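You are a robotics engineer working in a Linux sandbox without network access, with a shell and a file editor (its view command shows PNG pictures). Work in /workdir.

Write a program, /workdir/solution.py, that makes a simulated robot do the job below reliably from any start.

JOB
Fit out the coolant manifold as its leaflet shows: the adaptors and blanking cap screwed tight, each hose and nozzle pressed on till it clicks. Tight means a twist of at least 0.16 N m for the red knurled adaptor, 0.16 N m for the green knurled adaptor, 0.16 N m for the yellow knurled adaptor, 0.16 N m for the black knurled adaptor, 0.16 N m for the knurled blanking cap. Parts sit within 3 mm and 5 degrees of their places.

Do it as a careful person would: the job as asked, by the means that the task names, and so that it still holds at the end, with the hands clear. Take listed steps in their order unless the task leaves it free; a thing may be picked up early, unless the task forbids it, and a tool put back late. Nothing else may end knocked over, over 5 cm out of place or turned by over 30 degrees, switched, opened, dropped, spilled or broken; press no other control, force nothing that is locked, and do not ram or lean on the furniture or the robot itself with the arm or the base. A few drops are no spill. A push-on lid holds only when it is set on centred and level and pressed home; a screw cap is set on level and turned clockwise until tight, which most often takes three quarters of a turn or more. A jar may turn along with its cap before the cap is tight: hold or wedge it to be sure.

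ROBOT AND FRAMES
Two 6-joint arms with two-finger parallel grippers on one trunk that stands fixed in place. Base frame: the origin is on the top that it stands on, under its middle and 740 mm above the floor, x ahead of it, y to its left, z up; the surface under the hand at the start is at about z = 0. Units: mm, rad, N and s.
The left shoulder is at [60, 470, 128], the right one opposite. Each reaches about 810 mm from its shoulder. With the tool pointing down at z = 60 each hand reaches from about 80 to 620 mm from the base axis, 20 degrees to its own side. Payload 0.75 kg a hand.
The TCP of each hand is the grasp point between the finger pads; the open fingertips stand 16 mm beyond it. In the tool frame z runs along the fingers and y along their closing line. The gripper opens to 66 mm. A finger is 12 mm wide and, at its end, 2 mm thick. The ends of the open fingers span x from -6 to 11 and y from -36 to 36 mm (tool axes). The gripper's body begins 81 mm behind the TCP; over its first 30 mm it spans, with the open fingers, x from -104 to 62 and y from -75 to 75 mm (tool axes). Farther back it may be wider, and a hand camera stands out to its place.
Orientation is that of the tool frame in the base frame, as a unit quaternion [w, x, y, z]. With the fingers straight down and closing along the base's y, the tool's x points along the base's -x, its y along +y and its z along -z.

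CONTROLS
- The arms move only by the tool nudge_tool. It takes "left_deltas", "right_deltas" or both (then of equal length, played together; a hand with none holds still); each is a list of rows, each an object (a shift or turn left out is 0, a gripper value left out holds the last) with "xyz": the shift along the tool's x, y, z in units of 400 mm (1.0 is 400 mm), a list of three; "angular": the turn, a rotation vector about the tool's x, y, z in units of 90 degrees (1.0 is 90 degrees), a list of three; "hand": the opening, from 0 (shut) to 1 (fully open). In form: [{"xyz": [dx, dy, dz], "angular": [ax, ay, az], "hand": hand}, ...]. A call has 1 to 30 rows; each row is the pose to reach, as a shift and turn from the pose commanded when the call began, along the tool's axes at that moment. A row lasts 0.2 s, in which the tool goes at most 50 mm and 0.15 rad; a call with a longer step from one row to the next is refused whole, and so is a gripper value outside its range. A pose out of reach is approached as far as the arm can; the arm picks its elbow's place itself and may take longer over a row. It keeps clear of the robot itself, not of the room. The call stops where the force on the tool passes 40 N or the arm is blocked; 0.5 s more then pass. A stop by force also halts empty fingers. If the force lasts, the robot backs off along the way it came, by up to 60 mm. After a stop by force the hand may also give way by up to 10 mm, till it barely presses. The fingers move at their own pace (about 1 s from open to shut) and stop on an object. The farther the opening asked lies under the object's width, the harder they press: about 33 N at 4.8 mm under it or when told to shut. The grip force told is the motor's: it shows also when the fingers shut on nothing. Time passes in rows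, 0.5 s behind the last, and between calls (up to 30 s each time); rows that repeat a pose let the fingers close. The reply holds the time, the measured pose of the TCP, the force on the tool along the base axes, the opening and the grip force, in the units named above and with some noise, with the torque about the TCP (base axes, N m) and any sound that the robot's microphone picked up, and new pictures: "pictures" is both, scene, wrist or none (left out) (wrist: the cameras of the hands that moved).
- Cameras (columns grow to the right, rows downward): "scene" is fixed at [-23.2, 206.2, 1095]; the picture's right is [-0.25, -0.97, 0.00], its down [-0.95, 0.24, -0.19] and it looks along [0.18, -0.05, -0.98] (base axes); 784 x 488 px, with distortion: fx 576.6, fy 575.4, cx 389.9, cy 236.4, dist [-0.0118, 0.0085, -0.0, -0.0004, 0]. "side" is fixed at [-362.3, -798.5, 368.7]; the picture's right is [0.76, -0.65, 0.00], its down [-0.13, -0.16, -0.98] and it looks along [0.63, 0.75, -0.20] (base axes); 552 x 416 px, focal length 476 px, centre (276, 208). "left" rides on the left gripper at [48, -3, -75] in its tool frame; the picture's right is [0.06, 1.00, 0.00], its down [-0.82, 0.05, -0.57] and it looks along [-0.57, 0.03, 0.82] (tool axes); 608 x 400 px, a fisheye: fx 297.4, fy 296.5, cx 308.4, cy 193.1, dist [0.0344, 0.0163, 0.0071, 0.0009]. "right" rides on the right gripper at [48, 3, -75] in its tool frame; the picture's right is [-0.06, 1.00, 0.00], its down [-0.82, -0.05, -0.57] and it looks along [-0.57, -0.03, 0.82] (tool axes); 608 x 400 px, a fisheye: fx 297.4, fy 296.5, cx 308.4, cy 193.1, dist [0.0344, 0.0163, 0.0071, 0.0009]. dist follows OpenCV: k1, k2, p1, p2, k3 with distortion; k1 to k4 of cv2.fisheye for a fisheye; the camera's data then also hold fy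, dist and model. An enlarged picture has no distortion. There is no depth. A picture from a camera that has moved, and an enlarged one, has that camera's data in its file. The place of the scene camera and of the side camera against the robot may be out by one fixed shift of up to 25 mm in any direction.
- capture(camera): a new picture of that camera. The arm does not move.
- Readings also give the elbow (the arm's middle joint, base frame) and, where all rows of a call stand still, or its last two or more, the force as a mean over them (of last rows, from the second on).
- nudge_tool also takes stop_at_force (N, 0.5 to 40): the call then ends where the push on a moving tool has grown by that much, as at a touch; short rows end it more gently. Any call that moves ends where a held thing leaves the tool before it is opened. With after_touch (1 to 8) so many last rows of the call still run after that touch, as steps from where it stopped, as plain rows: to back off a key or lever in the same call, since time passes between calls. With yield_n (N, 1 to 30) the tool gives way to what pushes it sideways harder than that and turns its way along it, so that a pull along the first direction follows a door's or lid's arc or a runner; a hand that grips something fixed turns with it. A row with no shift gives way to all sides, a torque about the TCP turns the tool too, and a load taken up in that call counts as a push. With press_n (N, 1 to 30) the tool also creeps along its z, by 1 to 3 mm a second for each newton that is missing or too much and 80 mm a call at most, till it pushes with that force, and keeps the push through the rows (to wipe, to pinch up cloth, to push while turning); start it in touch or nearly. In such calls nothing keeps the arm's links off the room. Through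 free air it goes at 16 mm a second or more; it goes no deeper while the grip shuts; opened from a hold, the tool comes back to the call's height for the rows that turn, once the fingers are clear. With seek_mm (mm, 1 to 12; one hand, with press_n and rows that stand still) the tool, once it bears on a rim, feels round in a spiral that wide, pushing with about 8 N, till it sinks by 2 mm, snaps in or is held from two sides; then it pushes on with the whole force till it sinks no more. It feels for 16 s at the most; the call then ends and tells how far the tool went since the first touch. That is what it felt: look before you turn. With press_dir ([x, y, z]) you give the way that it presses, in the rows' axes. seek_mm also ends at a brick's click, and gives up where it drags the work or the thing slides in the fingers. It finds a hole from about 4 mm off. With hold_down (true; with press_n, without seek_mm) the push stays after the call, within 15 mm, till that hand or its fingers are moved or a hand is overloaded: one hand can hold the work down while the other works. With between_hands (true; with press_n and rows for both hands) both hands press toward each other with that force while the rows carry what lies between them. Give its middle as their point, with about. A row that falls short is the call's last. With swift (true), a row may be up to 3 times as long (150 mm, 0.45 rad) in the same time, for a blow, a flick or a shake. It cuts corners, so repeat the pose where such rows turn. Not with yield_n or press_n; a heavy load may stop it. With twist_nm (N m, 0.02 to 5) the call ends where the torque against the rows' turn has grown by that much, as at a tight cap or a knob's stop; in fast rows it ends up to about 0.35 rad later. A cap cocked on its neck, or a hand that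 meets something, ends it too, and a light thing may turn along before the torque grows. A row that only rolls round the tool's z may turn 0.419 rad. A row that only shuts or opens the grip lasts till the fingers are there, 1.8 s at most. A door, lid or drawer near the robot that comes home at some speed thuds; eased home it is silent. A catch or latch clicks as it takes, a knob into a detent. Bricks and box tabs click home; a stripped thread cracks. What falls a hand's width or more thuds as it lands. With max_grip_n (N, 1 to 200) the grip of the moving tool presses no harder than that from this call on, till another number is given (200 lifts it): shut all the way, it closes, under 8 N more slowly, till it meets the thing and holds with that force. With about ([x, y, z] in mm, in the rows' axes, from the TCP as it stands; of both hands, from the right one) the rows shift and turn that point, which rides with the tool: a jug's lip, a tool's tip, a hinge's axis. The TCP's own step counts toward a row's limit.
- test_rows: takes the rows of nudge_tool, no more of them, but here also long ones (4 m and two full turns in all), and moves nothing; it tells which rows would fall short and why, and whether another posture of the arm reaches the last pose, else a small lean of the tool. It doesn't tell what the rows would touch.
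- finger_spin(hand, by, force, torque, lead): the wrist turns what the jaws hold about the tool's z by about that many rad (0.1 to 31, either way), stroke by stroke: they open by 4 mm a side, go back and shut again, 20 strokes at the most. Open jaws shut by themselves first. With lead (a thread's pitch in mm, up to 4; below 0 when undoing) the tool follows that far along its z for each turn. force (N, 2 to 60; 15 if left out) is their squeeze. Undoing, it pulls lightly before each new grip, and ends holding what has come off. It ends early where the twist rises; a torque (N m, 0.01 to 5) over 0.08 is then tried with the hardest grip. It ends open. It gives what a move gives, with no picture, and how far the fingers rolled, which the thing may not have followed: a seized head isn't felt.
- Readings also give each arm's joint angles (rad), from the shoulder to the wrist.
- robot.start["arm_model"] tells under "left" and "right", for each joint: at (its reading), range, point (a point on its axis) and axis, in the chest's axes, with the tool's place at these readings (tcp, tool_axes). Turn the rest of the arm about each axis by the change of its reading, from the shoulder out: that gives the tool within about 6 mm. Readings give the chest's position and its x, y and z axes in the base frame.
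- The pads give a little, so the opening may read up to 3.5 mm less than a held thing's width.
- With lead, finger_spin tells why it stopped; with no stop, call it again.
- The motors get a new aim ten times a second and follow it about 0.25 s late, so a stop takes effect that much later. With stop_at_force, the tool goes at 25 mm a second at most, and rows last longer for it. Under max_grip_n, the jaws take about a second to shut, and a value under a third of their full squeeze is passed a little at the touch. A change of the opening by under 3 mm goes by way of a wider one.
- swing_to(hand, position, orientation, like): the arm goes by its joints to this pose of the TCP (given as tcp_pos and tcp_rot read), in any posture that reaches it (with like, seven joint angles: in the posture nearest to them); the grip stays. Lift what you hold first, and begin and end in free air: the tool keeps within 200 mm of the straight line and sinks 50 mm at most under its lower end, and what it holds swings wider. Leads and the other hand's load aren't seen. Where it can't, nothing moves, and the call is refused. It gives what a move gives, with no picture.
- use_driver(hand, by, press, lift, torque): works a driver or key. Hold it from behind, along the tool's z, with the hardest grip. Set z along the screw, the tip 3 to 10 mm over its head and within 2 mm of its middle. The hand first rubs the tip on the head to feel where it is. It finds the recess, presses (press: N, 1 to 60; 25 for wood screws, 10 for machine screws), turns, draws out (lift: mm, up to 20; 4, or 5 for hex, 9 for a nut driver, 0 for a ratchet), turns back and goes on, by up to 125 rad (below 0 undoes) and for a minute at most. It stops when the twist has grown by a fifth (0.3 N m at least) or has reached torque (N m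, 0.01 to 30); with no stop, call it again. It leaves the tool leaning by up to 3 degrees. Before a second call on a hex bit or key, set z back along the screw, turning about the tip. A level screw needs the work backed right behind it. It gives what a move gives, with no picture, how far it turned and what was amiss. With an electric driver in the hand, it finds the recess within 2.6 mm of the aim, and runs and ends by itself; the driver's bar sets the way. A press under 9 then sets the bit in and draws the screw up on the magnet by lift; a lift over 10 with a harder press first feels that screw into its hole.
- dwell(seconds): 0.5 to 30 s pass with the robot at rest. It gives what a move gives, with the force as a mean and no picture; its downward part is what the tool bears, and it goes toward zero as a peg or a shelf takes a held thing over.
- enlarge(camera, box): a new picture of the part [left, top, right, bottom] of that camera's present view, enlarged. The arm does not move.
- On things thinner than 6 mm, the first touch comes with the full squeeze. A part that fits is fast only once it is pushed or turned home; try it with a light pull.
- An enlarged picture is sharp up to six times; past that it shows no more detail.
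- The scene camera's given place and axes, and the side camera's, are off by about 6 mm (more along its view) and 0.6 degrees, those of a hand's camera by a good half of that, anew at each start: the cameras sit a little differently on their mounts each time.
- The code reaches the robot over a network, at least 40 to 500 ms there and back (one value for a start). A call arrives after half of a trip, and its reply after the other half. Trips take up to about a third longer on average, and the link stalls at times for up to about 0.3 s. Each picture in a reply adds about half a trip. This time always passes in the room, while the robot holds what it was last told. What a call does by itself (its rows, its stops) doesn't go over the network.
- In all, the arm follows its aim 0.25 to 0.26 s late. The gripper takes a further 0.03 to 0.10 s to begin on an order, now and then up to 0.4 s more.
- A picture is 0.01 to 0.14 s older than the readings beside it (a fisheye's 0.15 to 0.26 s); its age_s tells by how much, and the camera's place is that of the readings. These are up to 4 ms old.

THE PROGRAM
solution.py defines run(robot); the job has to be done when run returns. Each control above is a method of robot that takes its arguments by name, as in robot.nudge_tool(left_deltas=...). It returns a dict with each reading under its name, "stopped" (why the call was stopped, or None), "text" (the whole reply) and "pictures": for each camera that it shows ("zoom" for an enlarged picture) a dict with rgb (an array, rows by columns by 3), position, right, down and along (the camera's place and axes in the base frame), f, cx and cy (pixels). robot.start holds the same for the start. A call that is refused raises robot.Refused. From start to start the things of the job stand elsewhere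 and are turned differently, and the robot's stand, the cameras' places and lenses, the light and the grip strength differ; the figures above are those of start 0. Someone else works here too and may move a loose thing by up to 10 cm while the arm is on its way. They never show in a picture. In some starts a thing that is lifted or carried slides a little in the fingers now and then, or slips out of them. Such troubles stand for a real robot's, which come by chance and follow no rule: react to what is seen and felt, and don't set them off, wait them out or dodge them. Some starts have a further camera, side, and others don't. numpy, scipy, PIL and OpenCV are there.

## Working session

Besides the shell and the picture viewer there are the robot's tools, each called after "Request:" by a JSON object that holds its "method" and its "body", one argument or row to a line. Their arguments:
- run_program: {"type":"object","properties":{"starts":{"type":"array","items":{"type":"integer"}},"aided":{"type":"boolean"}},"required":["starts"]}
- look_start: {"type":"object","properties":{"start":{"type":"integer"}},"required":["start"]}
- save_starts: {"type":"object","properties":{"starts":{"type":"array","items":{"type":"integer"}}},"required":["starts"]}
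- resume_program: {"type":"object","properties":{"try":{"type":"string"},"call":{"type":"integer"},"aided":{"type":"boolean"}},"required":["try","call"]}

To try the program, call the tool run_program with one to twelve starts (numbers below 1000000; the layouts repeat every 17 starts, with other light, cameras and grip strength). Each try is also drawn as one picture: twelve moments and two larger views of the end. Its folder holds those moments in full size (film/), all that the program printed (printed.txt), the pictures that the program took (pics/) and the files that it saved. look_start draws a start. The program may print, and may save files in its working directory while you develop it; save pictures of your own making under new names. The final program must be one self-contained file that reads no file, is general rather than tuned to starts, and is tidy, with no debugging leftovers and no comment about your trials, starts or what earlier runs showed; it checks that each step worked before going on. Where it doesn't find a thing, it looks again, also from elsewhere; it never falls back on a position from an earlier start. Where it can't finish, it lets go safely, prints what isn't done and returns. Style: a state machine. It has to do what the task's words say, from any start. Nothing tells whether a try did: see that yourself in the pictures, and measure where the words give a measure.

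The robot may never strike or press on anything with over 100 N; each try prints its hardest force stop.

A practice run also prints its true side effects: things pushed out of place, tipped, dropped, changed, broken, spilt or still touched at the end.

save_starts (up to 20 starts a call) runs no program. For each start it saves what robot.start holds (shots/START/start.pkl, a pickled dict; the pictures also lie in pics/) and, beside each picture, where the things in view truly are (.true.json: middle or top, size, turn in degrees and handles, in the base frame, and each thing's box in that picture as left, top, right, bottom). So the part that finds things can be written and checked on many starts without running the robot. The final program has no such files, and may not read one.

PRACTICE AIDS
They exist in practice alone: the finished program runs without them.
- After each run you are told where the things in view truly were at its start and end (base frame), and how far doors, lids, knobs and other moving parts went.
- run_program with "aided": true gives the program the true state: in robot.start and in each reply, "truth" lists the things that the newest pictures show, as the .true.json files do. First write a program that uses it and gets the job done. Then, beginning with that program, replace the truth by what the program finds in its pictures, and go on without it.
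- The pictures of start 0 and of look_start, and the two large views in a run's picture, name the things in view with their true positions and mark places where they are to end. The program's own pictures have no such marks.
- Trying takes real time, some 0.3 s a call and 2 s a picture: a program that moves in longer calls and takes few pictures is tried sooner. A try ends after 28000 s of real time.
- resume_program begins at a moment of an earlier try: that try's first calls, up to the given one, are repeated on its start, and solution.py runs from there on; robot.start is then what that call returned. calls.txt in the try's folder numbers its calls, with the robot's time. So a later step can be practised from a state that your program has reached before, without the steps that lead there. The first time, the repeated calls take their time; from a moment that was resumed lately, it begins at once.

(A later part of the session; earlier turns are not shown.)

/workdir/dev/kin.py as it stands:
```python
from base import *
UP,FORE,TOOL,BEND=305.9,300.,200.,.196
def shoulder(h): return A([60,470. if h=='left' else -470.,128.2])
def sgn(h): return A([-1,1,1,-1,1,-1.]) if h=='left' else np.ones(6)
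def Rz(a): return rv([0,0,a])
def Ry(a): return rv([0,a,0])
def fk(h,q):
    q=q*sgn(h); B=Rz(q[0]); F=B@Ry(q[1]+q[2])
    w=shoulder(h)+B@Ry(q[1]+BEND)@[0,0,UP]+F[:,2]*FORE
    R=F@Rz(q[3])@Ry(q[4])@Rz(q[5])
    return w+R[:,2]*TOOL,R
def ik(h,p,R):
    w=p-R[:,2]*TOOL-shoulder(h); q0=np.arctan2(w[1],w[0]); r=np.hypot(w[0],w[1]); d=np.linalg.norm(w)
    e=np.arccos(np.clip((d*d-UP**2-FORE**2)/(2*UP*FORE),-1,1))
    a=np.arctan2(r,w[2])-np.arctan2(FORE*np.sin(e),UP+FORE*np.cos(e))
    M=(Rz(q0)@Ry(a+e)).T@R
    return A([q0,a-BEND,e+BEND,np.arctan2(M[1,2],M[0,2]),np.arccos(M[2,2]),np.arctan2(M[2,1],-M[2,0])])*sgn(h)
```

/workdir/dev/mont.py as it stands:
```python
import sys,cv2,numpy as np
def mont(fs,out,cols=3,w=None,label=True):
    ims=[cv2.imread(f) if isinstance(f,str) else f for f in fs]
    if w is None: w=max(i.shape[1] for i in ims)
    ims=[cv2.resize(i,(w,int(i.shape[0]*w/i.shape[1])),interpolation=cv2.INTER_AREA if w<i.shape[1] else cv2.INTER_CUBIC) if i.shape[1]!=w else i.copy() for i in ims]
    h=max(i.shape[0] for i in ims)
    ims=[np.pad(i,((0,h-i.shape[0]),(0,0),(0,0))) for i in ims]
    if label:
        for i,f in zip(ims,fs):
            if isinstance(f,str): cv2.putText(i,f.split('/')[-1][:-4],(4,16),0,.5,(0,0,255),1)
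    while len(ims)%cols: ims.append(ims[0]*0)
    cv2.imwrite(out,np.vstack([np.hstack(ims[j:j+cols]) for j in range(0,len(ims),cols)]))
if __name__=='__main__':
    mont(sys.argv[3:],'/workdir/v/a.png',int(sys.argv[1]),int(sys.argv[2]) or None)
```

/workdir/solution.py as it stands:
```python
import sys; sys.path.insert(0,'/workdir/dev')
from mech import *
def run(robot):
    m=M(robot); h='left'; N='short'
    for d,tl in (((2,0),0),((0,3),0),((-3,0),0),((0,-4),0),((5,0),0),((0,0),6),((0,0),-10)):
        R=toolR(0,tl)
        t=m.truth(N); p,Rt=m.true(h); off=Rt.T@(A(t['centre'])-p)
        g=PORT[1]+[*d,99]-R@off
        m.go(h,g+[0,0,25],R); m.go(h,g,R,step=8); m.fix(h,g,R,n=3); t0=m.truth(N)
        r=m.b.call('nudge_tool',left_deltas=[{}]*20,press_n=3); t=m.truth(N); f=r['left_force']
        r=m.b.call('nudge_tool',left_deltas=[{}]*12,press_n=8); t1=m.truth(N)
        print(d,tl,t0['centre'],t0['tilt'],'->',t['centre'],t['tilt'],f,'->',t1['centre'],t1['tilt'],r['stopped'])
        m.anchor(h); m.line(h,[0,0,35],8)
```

```bash
cd /workdir && cat src/40_arm.py src/50_bench.py
```

```text
# ---------------------------------------------------------------- the arms

UPPER_ARM, FOREARM, HAND_LENGTH, ELBOW_BEND = 305.9, 300.0, 200.0, 0.196
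JOINT_LOW = vec(-3.05, -1.81, 0.04, -3.05, 0.3, -3.05)
JOINT_HIGH = vec(3.05, 1.22, 3.1, 3.05, 2.19, 3.05)
FULL_OPENING = 66.0

# A finger's cross-sections along the tool's z: its extent in x, and in y beyond half the opening.
FINGER_Z = vec(-81, -50, -15, 0, 16)
FINGER_X = vec(-32, -27, -12, -7, -1.5), vec(34, 30, 16, 12, 7.6)
FINGER_Y = vec(8, 5.6, 2.5, 1.2, 0), vec(38, 32, 16, 9, 2)


def finger_section(z):
    return [np.interp(z, FINGER_Z, side) for side in FINGER_X + FINGER_Y]


def inside_fingers(points, opening):
    x, y, z = points[..., 0], abs(points[..., 1]) - opening / 2, points[..., 2]
    back, front, inner, outer = finger_section(z)
    return (z < 18.5) & (x > back - 2) & (x < front + 2) & (y > inner - 1.5) & (y < outer + 2)


def hand_spheres(opening):
    """The fingers as bare points and the gripper's body and cameras as spheres, in the tool frame."""
    rows = []
    for z in (16, 11, 6, 0, -7, -15, -23, -32, -41, -50, -65):
        back, front, inner, outer = finger_section(z)
        rows += [(x, side * (opening / 2 + y), z, 0) for side in (-1, 1) for y in (inner, outer)
                 for x in np.linspace(back, front, 3 if z > -20 else 5)]
    rows += [(x, y, -94, 14) for x in (-20, 0, 20) for y in np.linspace(-62, 62, 7)]
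    rows += [(50, y, z, 15) for y in (-12, 12) for z in (-79, -100)]
    rows += [(x, y, z, 17) for x in (-88, -65, -42) for y in (-12, 12) for z in (-110, -135)]
    rows += [(0, 0, z, 42) for z in (-125, -160, -200)]
    rows = np.array(rows, float)
    return rows[:, :3], rows[:, 3]


class Joints:
    """An arm's kinematics; as a frame, the tool's pose from the joint readings and their unknown offsets."""

    def __init__(self, estimate, shoulder):
        self.estimate, self.shoulder, self.reading = estimate, shoulder, None
        self.block = estimate.reserve(vec(1.5, 1.5, 1.5, 2.5, 2.5, 2.5) * DEG)

    @property
    def offsets(self):
        return self.estimate.x[self.block]

    @property
    def pose(self):
        return self.forward(self.reading + self.offsets)

    def chain(self, q):
        """The six joint axes, a point on each, and the tool's pose."""
        waist = turn(Z * q[0])
        elbow = self.shoulder + waist @ turn(Y * (q[1] + ELBOW_BEND))[:, 2] * UPPER_ARM
        forearm = waist @ turn(Y * (q[1] + q[2]))
        wrist = elbow + forearm[:, 2] * FOREARM
        hand = forearm @ turn(Z * q[3]) @ turn(Y * q[4])
        axes = np.array([Z, waist[:, 1], waist[:, 1], forearm[:, 2], hand[:, 1], hand[:, 2]])
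        points = np.array([self.shoulder, self.shoulder, elbow, wrist, wrist, wrist])
        return axes, points, Pose(wrist + hand[:, 2] * HAND_LENGTH, hand @ turn(Z * q[5]))

    def forward(self, q):
        return self.chain(q)[2]

    def inverse(self, pose):
        """Joint angles for a pose; out of reach, those of the stretched arm."""
        w = pose.p - pose.axis * HAND_LENGTH - self.shoulder
        waist = np.arctan2(w[1], w[0])
        elbow = np.arccos(np.clip((w @ w - UPPER_ARM ** 2 - FOREARM ** 2) / (2 * UPPER_ARM * FOREARM), -1, 1))
        lift = (np.arctan2(np.hypot(w[0], w[1]), w[2])
                - np.arctan2(FOREARM * np.sin(elbow), UPPER_ARM + FOREARM * np.cos(elbow)))
        m = (turn(Z * waist) @ turn(Y * (lift + elbow))).T @ pose.R
        return vec(waist, lift - ELBOW_BEND, elbow + ELBOW_BEND, np.arctan2(m[1, 2], m[0, 2]),
                   np.arccos(np.clip(m[2, 2], -1, 1)), np.arctan2(m[2, 1], -m[2, 0]))

    def jacobian(self):
        axes, points, _ = self.chain(self.reading + self.offsets)
        jacobian = np.zeros((6, len(self.estimate.x)))
        jacobian[:, self.block] = np.vstack([np.cross(points, axes).T, axes.T])
        return jacobian

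    def link_spheres(self, q):
        _, points, _ = self.chain(q)
        steps = np.linspace(0, 1, 7)[:, None]
        return (np.vstack([points[k] + steps * (points[k + 1] - points[k]) for k in (1, 2)]),
                np.repeat([55.0, 40.0], len(steps)))


class Arm:
    """One arm: what it reads, what it was last told, and the frames that ride on it."""
    FLEX = spread(0.7, 0.15)

    def __init__(self, robot, estimate, name):
        self.robot, self.estimate, self.name = robot, estimate, name
        self.side = 1 if name == "left" else -1
        self.joints = Joints(estimate, vec(60, 470 * self.side, 128.2))
        self.read(robot.start)
        self.tool = Frame(estimate, Pose(np.zeros(3)), self.FLEX, self.joints)
        mount = self.joints.pose.inverse() @ camera_pose(robot.start["pictures"][name])
        self.mount = Pose(vec(48, -3 * self.side, -75), mount.R)
        self.camera = Frame(estimate, self.mount, spread(4, 0.35), self.tool)
        self.fingers = Thing(estimate, OpenFingers, Pose(np.zeros(3)), spread(0.3, 0.1), self.tool)
        self.last_seen = self.joints.reading

    def read(self, reply):
        w, *xyz = reply[self.name + "_tcp_rot"]
        pose = Pose(reply[self.name + "_tcp_pos"], Rotation.from_quat(xyz + [w]).as_matrix())
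        self.joints.reading = self.joints.inverse(pose)
        self.opening = reply[self.name + "_opening"]

    def picture(self, shot):
        self.joints.reading = self.joints.inverse(camera_pose(shot) @ self.mount.inverse())
        return Picture(shot, self.camera, self)

    def recall(self, picture):
        """Take up the posture of a picture; the farther from the last, the less is known of the flex."""
        self.joints.reading = picture.reading
        change = np.linalg.norm(picture.reading - self.last_seen)
        self.estimate.fade(self.tool.block, 0.95 * np.exp(-change / 0.4), self.FLEX)
        self.last_seen = picture.reading

    def spheres(self):
        centres, radii = self.joints.link_spheres(self.joints.reading + self.joints.offsets)
        hand, hand_radii = hand_spheres(self.opening)
        return self, np.vstack([centres, self.tool.pose.apply(hand)]), np.r_[radii, hand_radii + 12]
# ---------------------------------------------------------------- finding things

WORK_AREA = vec(30, -400), vec(600, 440)
ON_BENCH = spread((200, 200, 0), (0, 0, 10))


def template_peaks(picture, feature, height, template, count=1, near_y=None):
    """Where a template, turned a little either way, best fits a feature image of the top view."""
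    xs, ys = np.arange(40, 660, 2.0), np.arange(-540, 480, 2.0)
    plan = sample(feature, picture.project(grid(xs, ys, [height]).reshape(len(xs), len(ys), 3)))
    local = grid(np.arange(-150, 151, 2), np.arange(-250, 251, 2), [0])
    yaws, scores = np.arange(-20, 21, 2) * DEG, []
    for yaw in yaws:
        inside, around = (mask.reshape(151, -1).astype(np.float32) for mask in template(local @ turn(Z * yaw)))
        scores.append(cv2.filter2D(plan, -1, inside / inside.sum() - around / around.sum(),
                                   borderType=cv2.BORDER_CONSTANT))
    scores, poses = np.array(scores), []
    if near_y is not None:
        scores[:, :, abs(ys - near_y) > 200] = 0
    for _ in range(count):
        k, i, j = np.unravel_index(scores.argmax(), scores.shape)
        if scores[k, i, j] > 0.25:
            poses.append(Pose(vec(xs[i], ys[j], 0), turn(Z * yaws[k])))
        scores[:, :, abs(ys - ys[j]) < 110] = 0
    return poses


def block_template(block):
    def template(points):
        distance = block.distance(points + block.middle)
        return distance < 0, (distance > 2) & (distance < 12)
    return template


def ports_template(points):
    nearest = np.clip(np.round(points[:, 1] / PORT_PITCH), -2, 2) * PORT_PITCH
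    distance = np.hypot(points[:, 0], points[:, 1] - nearest)
    return distance < 8, (distance > 12) & (distance < 18)


def leaflet_template(points):
    x, y = points[:, 0], abs(points[:, 1])
    return (x > 0) & (x < 24) & (y < 210), (x > -20) & (x < 24) & (y < 235) & ((x < 0) | (y > 215))


class Match:
    """A pose for a shape, refined against several pictures, and how well they bear it out."""

    def __init__(self, part, pose, pictures, sigma):
        shape, start, correction = part.shape, pose.apply(part.shape.middle), np.zeros(6)
        centred = Pose(start, pose.R)
        for reach in (3, 2, 2, 1.5, 1.2):
            h, b = np.diag(sigma ** -2), -correction / sigma ** 2
            for seen in sightings(part, pose, pictures):
                about = twist_map(-seen.middle)
                h_twist, b_twist = seen.equations(*seen.find_edges(reach), 0.6 * reach)
                h, b = h + about.T @ h_twist @ about, b + about.T @ b_twist
            correction += np.linalg.solve(h, b)
            pose = centred.moved(correction) @ Pose(-shape.middle)
        self.part, self.pose = part, pose
        seen = sightings(part, pose, pictures)
        weights = np.array([min(s.scale, 1.5) * len(s.points) for s in seen])
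        self.views = sum(len(s.points) / s.whole for s in seen)
        self.support = weights @ [s.support() for s in seen] / weights.sum() if seen else 0.0
        self.evidence = (self.support - 0.4) * np.mean([s.whole for s in seen]) ** 0.3 if seen else -1.0

    def overlaps(self, other):
        a, b = (thing.pose.apply(shape.spheres[0]) for thing, shape in
                ((self, self.part.shape), (other, other.part.shape if isinstance(other, Match) else other.shape)))
        return np.linalg.norm(a[:, None] - b, axis=-1).min() < 12


def sightings(part, pose, pictures):
    return [seen for seen in (Sighting(picture, part.shape, pose, part) for picture in pictures) if seen]


def scan(part, pose, pictures, shifts):
    """The best of these shifts over the bench for a pose, with its score."""
    total, weights = np.zeros(len(shifts)), 0.3
    for seen in sightings(part, pose, pictures):
        pixels = seen.picture.project(seen.middle + shifts) - seen.picture.project(seen.middle)
        weight = min(seen.scale, 1.5) * len(seen.points) / seen.whole
        total, weights = total + weight * seen.scores(pixels, max(1.5, 1.5 * seen.scale)), weights + weight
    return total.max() / weights, pose.shifted(shifts[total.argmax()])


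class Bench:
    """Everything on the bench, as the pictures have shown it."""

    def __init__(self, robot):
        self.estimate = Estimate()
        self.arms = [Arm(robot, self.estimate, name) for name in ("left", "right")]
        self.scene_camera = None
        self.manifold, self.ports, self.boards, self.wheel_board = None, [], [], None
        self.fixtures = [self.fixed(CAMERA_POST, np.zeros(3))]
        self.marks = []
        self.parts = {name: Part(self.estimate, name, level)
                      for _, stack in LEAFLET for level, name in enumerate(stack)}

    def fixed(self, shape, place, parent=None, axes=np.eye(3)):
        return Thing(self.estimate, shape, Pose(place, axes), np.zeros(6), parent)

    def known_parts(self):
        return [part for part in self.parts.values() if part.status != "lost"]

    def things(self):
        return self.fixtures + self.marks + self.known_parts()

    def scene_picture(self, shots):
        view = top_view(shots)
        if self.scene_camera is None:
            self.scene_camera = Frame(self.estimate, camera_pose(view), spread(18, 0.6))
        picture = Picture(view, self.scene_camera)
        picture.robot_spheres = [arm.spheres() for arm in self.arms]
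        return picture

    def absorb(self, picture, extra=()):
        """Fit the model to a picture, old or new."""
        for thing in self.boards + [part for part in self.parts.values() if part.status == "loose"]:
            self.estimate.loosen(thing.block, spread((0.15, 0.15, 0), 0))
        arm = picture.arm
        if arm:
            reading = arm.joints.reading
            arm.recall(picture)
        absorb(self.estimate, picture, self.things() + list(extra))
        if arm:
            arm.joints.reading = reading

    def find_fixtures(self, picture):
        """The manifold, the boards and the leaflets, from the top view; False if there is no manifold."""
        lab = picture.lab
        found = template_peaks(picture, BRASS.likeness(lab), 44, ports_template)
        if not found:
            return False
        self.manifold = Thing(self.estimate, MANIFOLD, found[0], ON_BENCH)
        for k, (colour, _) in enumerate(LEAFLET):
            y = (2 - k) * PORT_PITCH
            self.ports.append(Thing(self.estimate, PORT, Pose(vec(0, y, MANIFOLD.height)),
                                    spread((0.1, 0.1, 0), 0), self.manifold))
            if colour:
                self.marks.append(self.fixed(Label(colour), vec(-20.5, y, 17), self.manifold))
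        self.boards = [Thing(self.estimate, BOARD, pose, ON_BENCH) for pose in
                       template_peaks(picture, BEIGE.likeness(lab), 12, block_template(BOARD), count=2)]
        self.fixtures += [self.manifold] + self.ports + self.boards
        for pose in template_peaks(picture, BROWN.likeness(lab), 12, block_template(WHEEL_BOARD)):
            self.wheel_board = Thing(self.estimate, WHEEL_BOARD, pose, ON_BENCH)
            self.fixtures.append(self.wheel_board)
        lean = turn(Y * 26 * DEG)
        for pose in template_peaks(picture, PAPER.likeness(lab), 2, leaflet_template, near_y=found[0].p[1]):
            face = found[0].inverse() @ pose @ Pose(np.zeros(3), lean) @ Pose(vec(40, 0, 0))
            self.fixtures.append(self.fixed(Block(40, 215, 300), face.p, self.manifold, face.R))
        return True

    def floor(self, point):
        """The height of what a part at this point would stand on."""
        on_board = any(board.shape.distance(board.pose.local(vec(*point[:2], 6))) < 0 for board in self.boards)
        return BOARD.height if on_board else 0.0

    def spots(self, colour, pictures):
        """Places on the bench where the pictures show this colour, the clearest first."""
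        xs, ys = (np.arange(low, high, 3.0) for low, high in zip(*WORK_AREA))
        points = grid(xs, ys, [0])
        points[:, 2] = 12
        total, weights = 0, 0.2
        for picture in pictures:
            if picture.plan is None:
                near = picture.lens.focal[0] / np.linalg.norm(points - picture.pose.p, axis=1)
                picture.plan = np.minimum(near, 1.2) ** 2 * picture.sees(points)
            pixels = picture.project(points).reshape(len(xs), len(ys), 2)
            total = total + picture.plan * sample(colour.likeness(picture.lab), pixels).ravel()
            weights = weights + picture.plan
        free = np.linalg.norm(abs(points[:, :2]) - vec(60, 470), axis=1) > 125
        for thing in self.fixtures:
            if thing not in self.boards:
                free &= thing.shape.distance(thing.pose.local(points)) > 3
        presence = cv2.GaussianBlur((free * total / weights).reshape(len(xs), len(ys)), (0, 0), 1.5).ravel()
        spots = []
        while presence.max() > 0.2 and len(spots) < 12:
            spots.append(points[presence.argmax()])
            presence[np.linalg.norm(points - spots[-1], axis=1) < 24] = 0
        return spots

    def resting(self, shape, spot, axis):
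        """The pose in which a shape with this axis lies with its middle over a spot."""
        foot = spot - axis * shape.height / 2
        return Pose(vec(*foot[:2], self.floor(spot) + shape.depth(axis)), align(Z, axis))

    def match(self, part, spot, pictures, toppled):
        """The best pose of a part near a spot: upright, or else leaning, lying or upside down."""
        shape, steps = part.shape, np.arange(-12, 13, 2.0)
        if not toppled:
            poses = [Pose(vec(*spot[:2], z)) for z in {self.floor(spot + 14 * heading(a)) for a in range(6)}]
            poses = [scan(part, pose, pictures, grid(steps, steps, [0]))[1] for pose in poses]
            return max((Match(part, pose, pictures, spread((6, 6, 1), 1)) for pose in poses),
                       key=lambda match: match.evidence)
        slants = [(25, 8), (90, 24 if shape.height > 55 else 12)]
        slants += [(108, 12)] * ("nozzle" in part.name) + [(179, 1)] * (shape.height < 40)
        tried = []
        for slant, count in slants:
            for yaw in np.arange(count) * 2 * np.pi / count:
                axis = heading(yaw) * np.sin(slant * DEG) + Z * np.cos(slant * DEG)
                shifts = grid(steps * max(1.0, shape.height / 40), steps, [0]) @ turn(Z * yaw).T
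                tried.append(scan(part, self.resting(shape, spot, axis), pictures[:4], shifts))
        tried.sort(key=lambda entry: -entry[0])
        return max((Match(part, pose, pictures, spread((6, 6, 4), 12)) for _, pose in tried[:4]),
                   key=lambda match: match.evidence)

    def best_views(self, spot, pictures):
        probe = spot + grid([-8, 8], [-8, 8], [0, 10])
        worth = [picture.sees(probe).mean() * min(picture.lens.focal[0] / np.linalg.norm(spot - picture.pose.p), 1.4)
                 for picture in pictures]
        return [pictures[k] for k in np.argsort(worth)[::-1][:7] if worth[k] > 0.15]

    def cap_spots(self, part, pictures):
        """The cap is as grey as the bench, so its round outline is looked for all over."""
        steps, found = np.arange(-24, 25, 2.0), []
        for spot in grid(*(np.arange(low + 24, high, 48) for low, high in zip(*WORK_AREA)), [12]):
            views = self.best_views(spot, pictures)[:4]
            for z in {self.floor(spot + 24 * heading(a)) for a in range(6)}:
                found.append(scan(part, Pose(vec(*spot[:2], z)), views, grid(steps, steps, [0])))
        spots = [vec(*pose.p[:2], 12) for _, pose in sorted(found, key=lambda entry: -entry[0])]
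        taken = [thing for thing in self.things() if hasattr(thing.shape, "distance") and thing not in self.boards]
        return [spot for spot in spots
                if all(thing.shape.distance(thing.pose.local(spot)) > 6 for thing in taken)][:6]

    def find_parts(self, pictures, colours=None):
        """Look for the lost parts in pictures whose poses are known."""
        for colour in colours or (RED, GREEN, ORANGE, YELLOW, BLUE, BLACK, WHITE, SILVER):
            lost = [part for part in self.parts.values() if part.status == "lost" and part.shape.colour is colour]
            if not lost:
                continue
            for picture in pictures:
                picture.put_in_view(self.things())
            spots = self.cap_spots(lost[0], pictures) if colour is SILVER else self.spots(colour, pictures)
            options = {part: [] for part in lost}
            for toppled in (False, True):
                for spot in spots:
                    views = self.best_views(spot, pictures)
                    for part in lost:
                        options[part].append(self.match(part, spot, views, toppled))
                chosen = self.assign(options)
                sure = [match for match in chosen if match.support > 0.8]
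                if len(sure) == len(lost):
                    break
                spots = [spot for spot in spots
                         if all(match.part.shape.distance(match.pose.local(spot)) > 10 for match in sure)]
                spots = spots[:2 * (len(lost) - len(sure)) + 1]
            for match in chosen:
                self.set_down(match.part, match.pose, 200)
                match.part.match = match

    def assign(self, options):
        """The set of matches, one to a part at most and none in another's place, with the most evidence."""
        shortlists = []
        for matches in options.values():
            fair = [match for match in matches if match.support > 0.5 and match.views > 0.6
                    and not any(match.overlaps(other) for other in self.known_parts())]
            shortlists.append(sorted(fair, key=lambda match: -match.evidence)[:5] + [None])
        sets = [[match for match in choice if match] for choice in itertools.product(*shortlists)]
        sets.sort(key=lambda chosen: -sum(match.evidence for match in chosen))
        return next(chosen for chosen in sets
                    if not any(a.overlaps(b) for a, b in itertools.combinations(chosen, 2)))

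    def set_down(self, part, pose, doubt):
        """Enter a part as loose on the bench; one that is nearly upright stands flat."""
        part.status, part.carrier = "loose", None
        floors = [z for z in (0, BOARD.height) if abs(pose.p[2] - z) < 3]
        if angle(pose.axis, Z) < 7 * DEG and floors:
            foot = pose.apply(part.shape.middle)
            part.place(Pose(vec(*foot[:2], floors[0])), spread((doubt, doubt, 0.2), (0.2, 0.2, 0)))
        else:
            part.place(pose, spread((doubt, doubt, 3), 6))
```

```bash
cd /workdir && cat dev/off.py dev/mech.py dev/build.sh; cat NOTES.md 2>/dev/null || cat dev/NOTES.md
```

```text
import sys,glob,pickle,time; sys.path.insert(0,'/workdir/dev')
from sol import *
from mont import mont
np.set_printoptions(precision=1,suppress=True,linewidth=170)
def tname(n): return n.replace('knurled ','')
def draw(pic,things,zoom=1,path=None):
    im=(cv2.cvtColor(pic.lab,cv2.COLOR_LAB2BGR)*255).clip(0,255).astype(np.uint8); im=cv2.resize(im,None,fx=zoom,fy=zoom,interpolation=cv2.INTER_CUBIC)
    pic.put_in_view(things)
    for t in [t for t in things if t.shape.colour]:
        if t.parent is not None and pic.arm and t.parent is pic.arm.tool: pose=pic.pose@pic.camera.local.inverse()@t.local
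        else: pose=t.pose
        s=Sighting(pic,t.shape,pose,t)
        if s:
            for u,w in zip(s.pixels,s.find_edges(1.2)[1]): cv2.circle(im,tuple(np.round(((u+.5)*zoom-.5)*16).astype(int)),12,(255,0,255) if w<.5 else (255,255,0),-1,cv2.LINE_AA,4)
    if path: cv2.imwrite(path,im)
    return im
class Fake: pass
def load(s):
    st,rec=pickle.load(open(glob.glob(f'/workdir/runs/00[89]_start{s}')[0]+'/rec.pkl','rb'))
    r=Fake(); r.start=st; truth={}
    for t in st['truth']+[t for _,_,rep in rec for t in rep.get('truth',[])]: truth[tname(t['name'])]=t
    return r,rec,truth
def report(b,truth,tag=''):
    out=[]
    for n,p in b.parts.items():
        if p.status=='lost': out.append(f'{n}:LOST'); continue
        t=truth[n]; e=p.middle-t['centre']; ti=angle(p.pose.axis,Z)/DEG
        bad=np.linalg.norm(e)>2.5 or abs(ti-t['tilt'])>5
        if bad or p.match.support<.7: out.append(f'{n}:{"BAD" if bad else ""}{e}t{ti:.0f}/{t["tilt"]} s{p.match.support:.2f} v{p.match.views:.1f}')
    E=np.array([p.middle-truth[p.name]['centre'] for p in b.known_parts()])
    print(tag,'med',np.median(E,0),'mad',np.median(abs(E-np.median(E,0)),0),'; '.join(out),flush=True)
def survey(s,log=False):
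    r,rec,truth=load(s); b=Bench(r); t0=time.time()
    for a in b.arms: a.joints.reading=a.joints.inverse(tool_down(vec(270,450*a.side,300),0))
    top=b.scene_picture([c for k,c,_ in rec if k in('scene','tile')])
    b.find_fixtures(top); b.absorb(top)
    b.find_parts([top],(RED,GREEN,ORANGE)); b.absorb(top)
    if log: report(b,truth,'scene %.0f'%(time.time()-t0))
    pics=[top]
    for k,c,rep in rec:
        if k in('left','right'):
            a=b.arms[k=='right']; a.read(rep); p=a.picture(c); b.absorb(p,[a.fingers]); pics.append(p)
    def again():
        b.estimate.cov*=4
        for p in pics: b.absorb(p,[p.arm.fingers] if p.arm else [])
    again()
    if log: report(b,truth,'calib %.0f'%(time.time()-t0))
    for p in b.parts.values(): p.status='lost'
    top.plan=None
    b.find_parts(pics)
    if log: report(b,truth,'found %.0f'%(time.time()-t0))
    again()
    report(b,truth,f'{s} man {b.manifold.pose.p[:2]} {rotvec(b.manifold.pose.R)[2]/DEG:.1f} fx{len(b.fixtures)} %.0fs'%(time.time()-t0))
    return b,pics,truth
if __name__=='__main__':
    for s in map(int,sys.argv[1:]):
        b,pics,truth=survey(s,len(sys.argv)==2)
        if len(sys.argv)==2:
            draw(pics[0],b.things(),1,'/workdir/v/top.png')
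            mont([draw(p,b.things()+[p.arm.fingers],1.3) for p in pics[1:][1::2]],'/workdir/v/a.png',2)
            for a in b.arms: print(a.joints.offsets/DEG,b.estimate.x[a.camera.block]/spread(1,1))
import sys; sys.path.insert(0,'/workdir/dev')
from kin import *
np.set_printoptions(precision=1,suppress=True,linewidth=170)
OFF={'left':np.radians([-1.33,-.47,.26,3.3,.1,-3.6]),'right':np.radians([.62,.79,-.09,-1.67,-.56,4.07])}
LAG=A([0,-.02,-.006,0,0,0])
PORT=[A([334.9-.0015*54*(2-i),70.1+54*(2-i),0]) for i in range(5)]
class M:
    def __init__(s,robot):
        s.b=Bot(robot); s.cmd={}
        for h in OFF: s.anchor(h)
    def anchor(s,h): s.cmd[h]=s.q(h)+LAG
    def q(s,h): return ik(h,*s.b.pose(h))
    def true(s,h): return fk(h,s.q(h)+OFF[h])
    def play(s,h,qs,hand=None,**kw):
        while qs:
            p0,R0=fk(h,s.cmd[h]); rows=[]
            for q in qs[:25]:
                pp,RR=fk(h,q); rows.append({'xyz':list(map(float,R0.T@(pp-p0)/400)),'angular':list(map(float,logr(R0.T@RR)/(np.pi/2)))})
                if hand is not None: rows[-1]['hand']=hand
            qs=qs[25:]; r=s.b.call('nudge_tool',**{h+'_deltas':rows},**({} if qs else kw)); s.cmd[h]=q
            if r['stopped']: print('STOP',r['stopped']); s.anchor(h); break
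        return r
    def joint(s,h,q1,step=35,**kw):
        q0=s.cmd[h]; p0,R0=fk(h,q0); p,R=fk(h,q1)
        n=int(max(np.abs(q1-q0).max()/.09,np.linalg.norm(p-p0)/step,np.linalg.norm(logr(R0.T@R))/.11))+1
        return s.play(h,[q0+(q1-q0)*i/n for i in range(1,n+1)]+[q1],**kw)
    def go(s,h,p,R,**kw): return s.joint(h,ik(h,A(p,float),R)-OFF[h]+LAG,**kw)
    def fix(s,h,p,R,n=4,tol=.6):
        g=ik(h,A(p,float),R)-OFF[h]
        for i in range(n):
            e=s.true(h)[0]-p
            if np.hypot(*e[:2])<tol and abs(e[2])<2: break
            s.joint(h,s.cmd[h]+g-s.q(h))
        e=s.true(h); 0 and print('  fix',i,e[0]-p,np.degrees(logr(e[1]@R.T)))
    def line(s,h,d,step=10,**kw):
        p,R=fk(h,s.cmd[h]+OFF[h]); n=int(np.linalg.norm(d)/step)+1
        return s.play(h,[ik(h,p+A(d)*i/n,R)-OFF[h] for i in list(range(1,n+1))+[n]],**kw)
    def grip(s,h,w,**kw): return s.b.call('nudge_tool',**{h+'_deltas':[{'hand':w/66}]*2},**kw)
    def truth(s,name,cam='left'):
        r=s.b.call('capture',camera=cam); t=[t for t in r['truth'] if name in t['name']]
        return t[0] if t else None
    def show(s,tag,h,name=None,cam=None):
        r=s.b.last; p,R=s.true(h)
        extra=[l for l in r['text'].split('\n') if not l.startswith(('left_','right_','chest','time','truth','Picture','picture','left joints','right joints'))]
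        t=s.truth(name,cam or h) if name else None
        print(f'[{s.b.n}] {tag} t={r["time"]:.0f} tcp',p,'tilt',np.degrees(R[:2,2]),'F',r[h+'_force'],'T',r[h+'_ft_torque'],'op',r[h+'_opening'],r[h+'_grasp_force'],r['stopped'],' | '.join(extra)[:400],t and (t['centre'],t['tilt'],t['yaw']))
        return t
    def pick(s,h,N,xy,R,z,w=45,top=150):
        s.go(h,[*xy,top],R,hand=w/66); s.line(h,[0,0,z+50-top],20); s.fix(h,A([*xy,z+50.]),R); s.line(h,[0,0,-50])
        s.grip(h,0); s.line(h,[0,0,top-z],20); t=s.show('lifted',h,N)
        p,Rt=s.true(h); return Rt.T@(A(t['centre'])-p)
    def over(s,h,N,c,R,off,top=150):
        g=A(c,float)-R@off; s.go(h,[*g[:2],top],R); s.go(h,g,R,step=15); s.fix(h,g,R); s.show('gap',h,N)
    def press(s,h,N,f,n=12,**kw):
        r=s.b.call('nudge_tool',**{h+'_deltas':[{}]*n},press_n=f,**kw); s.show('press%d'%f,h,N); s.anchor(h); return r
    def spin(s,h,N):
        for i in range(4):
            r=s.b.call('finger_spin',hand=h,by=12,lead=1.5,torque=.25); s.show('spin',h,N)
            if r['stopped']: break
        s.anchor(h)
def txt(r,h='left'): print('   ',r[h+'_joint angles'],[l for l in r['text'].split('\n') if 'allow' in l and h in l])
#!/bin/sh
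# joins src/*.py into dev/sol.py ; with "final" also into solution.py
cd /workdir; python3 - <<'P'
import glob
open('dev/sol.py','w').write('\n\n\n'.join(open(f).read().strip('\n') for f in sorted(glob.glob('src/*.py')))+'\n')
P
[ "$1" = final ] && cp dev/sol.py solution.py; true
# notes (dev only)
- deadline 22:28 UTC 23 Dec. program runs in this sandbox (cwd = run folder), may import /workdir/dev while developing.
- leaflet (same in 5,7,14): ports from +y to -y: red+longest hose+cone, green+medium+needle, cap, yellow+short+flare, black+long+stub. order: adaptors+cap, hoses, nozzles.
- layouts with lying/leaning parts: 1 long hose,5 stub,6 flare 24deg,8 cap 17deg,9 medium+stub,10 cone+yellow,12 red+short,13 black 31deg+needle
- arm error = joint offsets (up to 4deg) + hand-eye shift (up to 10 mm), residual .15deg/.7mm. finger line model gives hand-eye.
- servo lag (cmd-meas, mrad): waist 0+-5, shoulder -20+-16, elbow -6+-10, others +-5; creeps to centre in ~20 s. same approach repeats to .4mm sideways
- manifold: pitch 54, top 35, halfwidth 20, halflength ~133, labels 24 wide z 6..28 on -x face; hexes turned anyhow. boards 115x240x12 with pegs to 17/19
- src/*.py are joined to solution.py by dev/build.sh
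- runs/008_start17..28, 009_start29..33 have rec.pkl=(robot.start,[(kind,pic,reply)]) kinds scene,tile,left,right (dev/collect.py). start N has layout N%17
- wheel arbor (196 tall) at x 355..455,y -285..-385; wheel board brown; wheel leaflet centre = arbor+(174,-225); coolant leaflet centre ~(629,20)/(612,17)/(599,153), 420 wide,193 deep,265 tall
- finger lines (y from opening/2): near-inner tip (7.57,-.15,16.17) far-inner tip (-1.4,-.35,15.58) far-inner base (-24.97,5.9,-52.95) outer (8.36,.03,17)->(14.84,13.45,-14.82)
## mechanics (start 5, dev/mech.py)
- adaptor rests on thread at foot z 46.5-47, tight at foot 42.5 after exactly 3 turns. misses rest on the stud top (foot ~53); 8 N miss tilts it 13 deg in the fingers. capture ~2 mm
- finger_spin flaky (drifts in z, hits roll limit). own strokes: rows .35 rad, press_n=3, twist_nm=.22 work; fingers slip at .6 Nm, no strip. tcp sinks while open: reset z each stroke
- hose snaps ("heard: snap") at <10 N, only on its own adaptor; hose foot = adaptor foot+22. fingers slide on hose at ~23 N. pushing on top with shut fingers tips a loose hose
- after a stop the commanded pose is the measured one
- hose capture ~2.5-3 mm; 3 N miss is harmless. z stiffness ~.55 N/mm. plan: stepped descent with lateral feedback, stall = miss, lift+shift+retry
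```

View /workdir/start0/pics/000_scene.png

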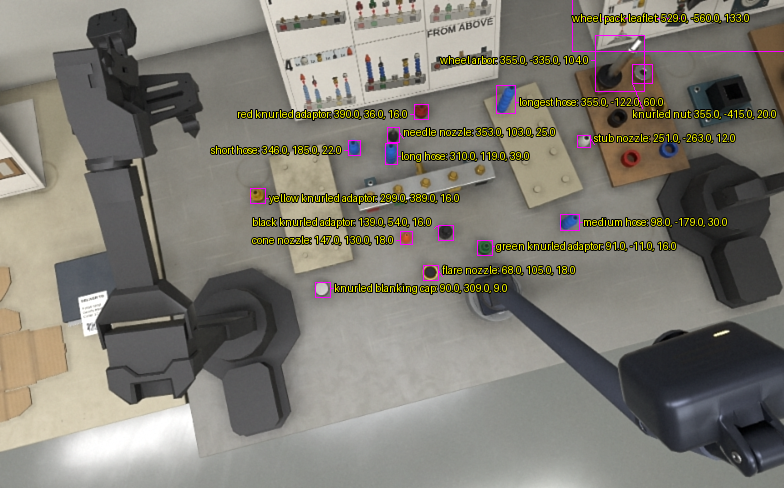

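```bash
cd /workdir && cat dev/collect.py dev/base.py; head -c 2500 v/all.txt
```

```text
import sys; sys.path.insert(0,'/workdir/dev')
from kin import *
VIEWS={'left':[(230,330,190,0,0),(360,300,190,-30,-10),(300,170,190,-90,0),(230,90,180,0,-5),(380,110,170,-170,0),(170,170,190,-110,0)],
'right':[(200,-250,240,0,0),(330,-170,210,10,-10),(280,-130,190,90,0),(230,-50,180,0,-5),(370,-110,170,170,0),(170,-150,190,110,0)]}
def run(robot):
    b=Bot(robot); rec=[]
    cmd={h:ik(h,*b.pose(h)) for h in VIEWS}
    def go(h,p,R,**kw):
        q1=ik(h,A(p,float),R); q0=cmd[h]; p0,R0=fk(h,q0)
        n=int(max(np.abs(q1-q0).max()/.09,np.linalg.norm(p-p0)/35,np.linalg.norm(logr(R0.T@R))/.11))+1
        qs=[q0+(q1-q0)*i/n for i in range(1,n+1)]+[q1]
        while qs:
            p0,R0=fk(h,cmd[h]); rows=[]
            for q in qs[:20]:
                pp,RR=fk(h,q); rows.append({'xyz':list(map(float,R0.T@(pp-p0)/400)),'angular':list(map(float,logr(R0.T@RR)/(np.pi/2)))})
            qs=qs[20:]; r=b.call('nudge_tool',**{h+'_deltas':rows},**({} if qs else kw)); cmd[h]=q
            if r['stopped'] or 'reach' in r['text']: print(h,p,r['stopped'])
        return r
    for h,s in (('left',1),('right',-1)):
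        p,R=b.pose(h); q=cmd[h].copy()
        if p[2]<280: q[1]-=.2; q[4]=min(q[4]+.2,2.15); go(h,*fk(h,q))
        go(h,A([270,s*450,300.]),toolR(0))
    c=b.call('capture',camera='scene')['pictures']['scene']; rec.append(('scene',c,b.log[-1][2]))
    uv=proj(c,[[x,y,0] for x in (30,600) for y in (-480,450)]); lo=np.maximum(uv.min(0),0); hi=np.minimum(uv.max(0),[784,488])
    size=A([294,183]); n=np.ceil((hi-lo-6)/(size-6)).astype(int)
    for x in np.linspace(lo[0],max(hi[0]-size[0],lo[0]),n[0]):
        for y in np.linspace(lo[1],max(hi[1]-size[1],lo[1]),n[1]):
            x,y=int(min(x,784-size[0])),int(min(y,488-size[1]))
            rec.append(('tile',b.call('enlarge',camera='scene',box=[x,y,int(x+size[0]),int(y+size[1])])['pictures']['zoom'],b.log[-1][2]))
    for h,s in (('left',1),('right',-1)):
        for v in VIEWS[h]:
            r=go(h,A(v[:3],float),toolR(*v[3:]),pictures='wrist'); rec.append((h,r['pictures'][h],b.log[-1][2]))
        if s>0: go(h,A([270,s*450,300.]),toolR(0))
    pickle.dump((robot.start,rec),open('rec.pkl','wb'))
import numpy as np, cv2, pickle, time
from scipy.spatial.transform import Rotation as Rot
A=np.array
def qmat(q): return Rot.from_quat([q[1],q[2],q[3],q[0]]).as_matrix()
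def mquat(R):
    q=Rot.from_matrix(R).as_quat(); return [float(q[3]),float(q[0]),float(q[1]),float(q[2])]
def rv(v): return Rot.from_rotvec(v).as_matrix()
def logr(R): return Rot.from_matrix(R).as_rotvec()
DOWN=np.diag([-1.,1,-1])
def toolR(yaw=0,pitch=0,roll=0):
    return rv([0,0,np.radians(yaw)])@DOWN@rv([0,np.radians(pitch),0])@rv([np.radians(roll),0,0])
class Bot:
    def __init__(s,robot):
        s.r=robot; s.last=robot.start; s.log=[('start',{},s.strip(robot.start))]; s.n=0
    def strip(s,r):
        o={k:v for k,v in r.items() if k!='pictures'}
        o['pictures']={c:{k:v for k,v in p.items() if k!='rgb'} for c,p in r.get('pictures',{}).items()}
        return o
    def call(s,name,**kw):
        r=getattr(s.r,name)(**kw); s.n+=1
        s.log.append((name,kw,s.strip(r)))
        if 'left_tcp_pos' in r: s.last=r
        return r
    def pose(s,h): return A(s.last[h+'_tcp_pos'],float),qmat(s.last[h+'_tcp_rot'])
    def rows(s,d,w,hand=None,step=40,astep=.13,hold=0):
        n=int(max(1,np.ceil(np.linalg.norm(d)/step),np.ceil(np.linalg.norm(w)/astep)))
        rows=[]
        for i in list(range(1,n+1))+[n]*hold:
            row={'xyz':[float(x) for x in A(d)*i/n/400],'angular':[float(x) for x in A(w)*i/n/(np.pi/2)]}
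            if hand is not None: row['hand']=hand
            rows.append(row)
        return rows
    def rel(s,h,d,w=(0,0,0),hand=None,step=40,hold=0,**kw):
        return s.call('nudge_tool',**{h+'_deltas':s.rows(d,w,hand,step,hold=hold)},**kw)
    def goto(s,h,p,R=None,hand=None,step=40,hold=0,**kw):
        p0,R0=s.pose(h)
        if R is None: R=R0
        return s.rel(h,R0.T@(A(p)-p0),logr(R0.T@R),hand,step,hold,**kw)
    def save(s): pickle.dump(s.log,open('log.pkl','wb'))
def camR(c):
    R=np.stack([c['right'],c['down'],c['along']],1); u,_,v=np.linalg.svd(R); return u@v
def projc(c,X):
    k=c.get('dist'); fy=c.get('fy',c['f'])
    if c.get('model')=='fisheye':
        r=np.hypot(X[...,0],X[...,1]); th=np.arctan2(r,X[...,2])
        d=th*(1+k[0]*th**2+k[1]*th**4+k[2]*th**6+k[3]*th**8)/np.maximum(r,1e-9)
        x,y=X[...,0]*d,X[...,1]*d
    else:
        x,y=X[...,0]/X[...,2],X[...,1]/X[...,2]
        if k is not None:
            r2=x*x+y*y; g=1+k[0]*r2+k[1]*r2*r2+k[4]*r2**3
            x,y=x*g+2*k[2]*x*y+k[3]*(r2+2*x*x),y*g+k[2]*(r2+2*y*y)+2*k[3]*x*y
    return np.stack([c['cx']+c['f']*x,c['cy']+fy*y],-1)
def proj(c,P): return projc(c,(A(P,float)-c['position'])@camR(c))
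def zoom(b,cam,c,P,half):
    H,W=c['rgb'].shape[:2]; u=proj(c,P); hw=half*W/H
    u=np.clip(u,[hw,half],[W-hw,H-half])
    return b.call('enlarge',camera=cam,box=[int(u[0]-hw),int(u[1]-half),int(u[0]+hw),int(u[1]+half)])
== start 0 ['scene', 'right', 'left', 'side'] L [304.6, 437.2, 361.1] R [395.5, -470.1, 203.3] cam [ -23.2  206.2 1095. ] 576.6 [ 0.1823 -0.0466 -0.9821]
   black knurled adaptor      [139.0, 54.0, 16.0] [26.0, 26.0, 31.0] 32.0 0 [0.0, 31.0] 
   cone nozzle                [147.0, 130.0, 18.0] [22.0, 22.0, 36.0] -60.0 0 [0.0, 36.0] 
   flare nozzle               [68.0, 105.0, 18.0] [28.0, 28.0, 36.0] 118.0 0 [0.0, 36.0] 
   green knurled adaptor      [91.0, -11.0, 16.0] [26.0, 26.0, 31.0] 137.0 0 [0.0, 31.0] 
   knurled blanking cap       [90.0, 309.0, 9.0] [26.0, 26.0, 18.0] 55.0 0 [0.0, 18.0] 
   knurled nut                [355.0, -415.0, 20.0] [34.0, 34.0, 16.0] -90.0 0 [12.0, 28.0] 
   long hose                  [310.0, 119.0, 39.0] [22.0, 21.0, 78.0] -96.0 0 [0.0, 78.0] 
   longest hose               [355.0, -122.0, 60.0] [22.0, 21.0, 96.0] -84.0 0 [12.0, 108.0] 
   medium hose                [98.0, -179.0, 30.0] [22.0, 21.0, 60.0] -158.0 0 [0.0, 61.0] 
   needle nozzle              [353.0, 103.0, 25.0] [22.0, 22.0, 50.0] -22.0 0 [0.0, 50.0] 
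   red knurled adaptor        [390.0, 36.0, 16.0] [26.0, 26.0, 31.0] -17.0 0 [0.0, 31.0] 
   short hose                 [346.0, 185.0, 22.0] [22.0, 21.0, 43.0] -151.0 0 [0.0, 43.0] 
   stub nozzle                [251.0, -263.0, 12.0] [22.0, 22.0, 24.0] -170.0 0 [0.0, 24.0] 
   wheel arbor                [355.0, -335.0, 104.0] [48.0, 48.0, 184.0] -90.0 0 [12.0, 196.0] 
   wheel pack leaflet         [529.0, -560.0, 133.0] [420.0, 193.0, 265.0] -90.0 0 [0.0, 265.0] 
   yellow knurled adaptor     [299.0, 389.0, 16.0] [26.0, 26.0, 31.0] -40.0 0 [0.0, 31.0] 
== start 1 ['scene', 'right', 'left', 'side'] L [299.6, 291.5, 319.5] R [350.7, -43.3, 228.0] cam [ 346.7 -131.2 1380.3] 659.7 [ 0.0092  0.1395 -0.9902]
   black knurled adaptor      [241.0, 149.0, 16.0] [26.0, 26.0, 31.0] 175.0 0 [0.0, 31.0] 
   cone nozzle                [477.0, -34.0, 18.0] [22.0, 22.0, 36.0] -128.0 0 [0.0, 36.0] 
   coolant header leaflet     [629.0, 20.0, 133.0] [420.0, 193.0, 265.0] -90.0 0 [0.0, 265.0] 
   fittings board             [377.0, 255.0, 9.0] [115.0, 240.0, 17.0] -92.0 0 [0.0, 17.0] 
   flare nozzle               [447.0, 55.0, 18.0] [28.0, 28.0, 36.0] 11.0 0 [0.0, 36.0] 
   green knurled adaptor      [510.0, 317.0, 16.0] [26.0, 26.0, 31.0] -80.0 0 [0.0, 31.0] 
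   hose board                 [394.0, -192.0, 10.0] [115.0, 240.0, 19.0] -87.0 0 [0.0, 19.0] 
   knurled blanking cap       [168.0, 248.0, 9.0] [26.0, 26.0, 18.0] 67.0 0 [0.0,
```

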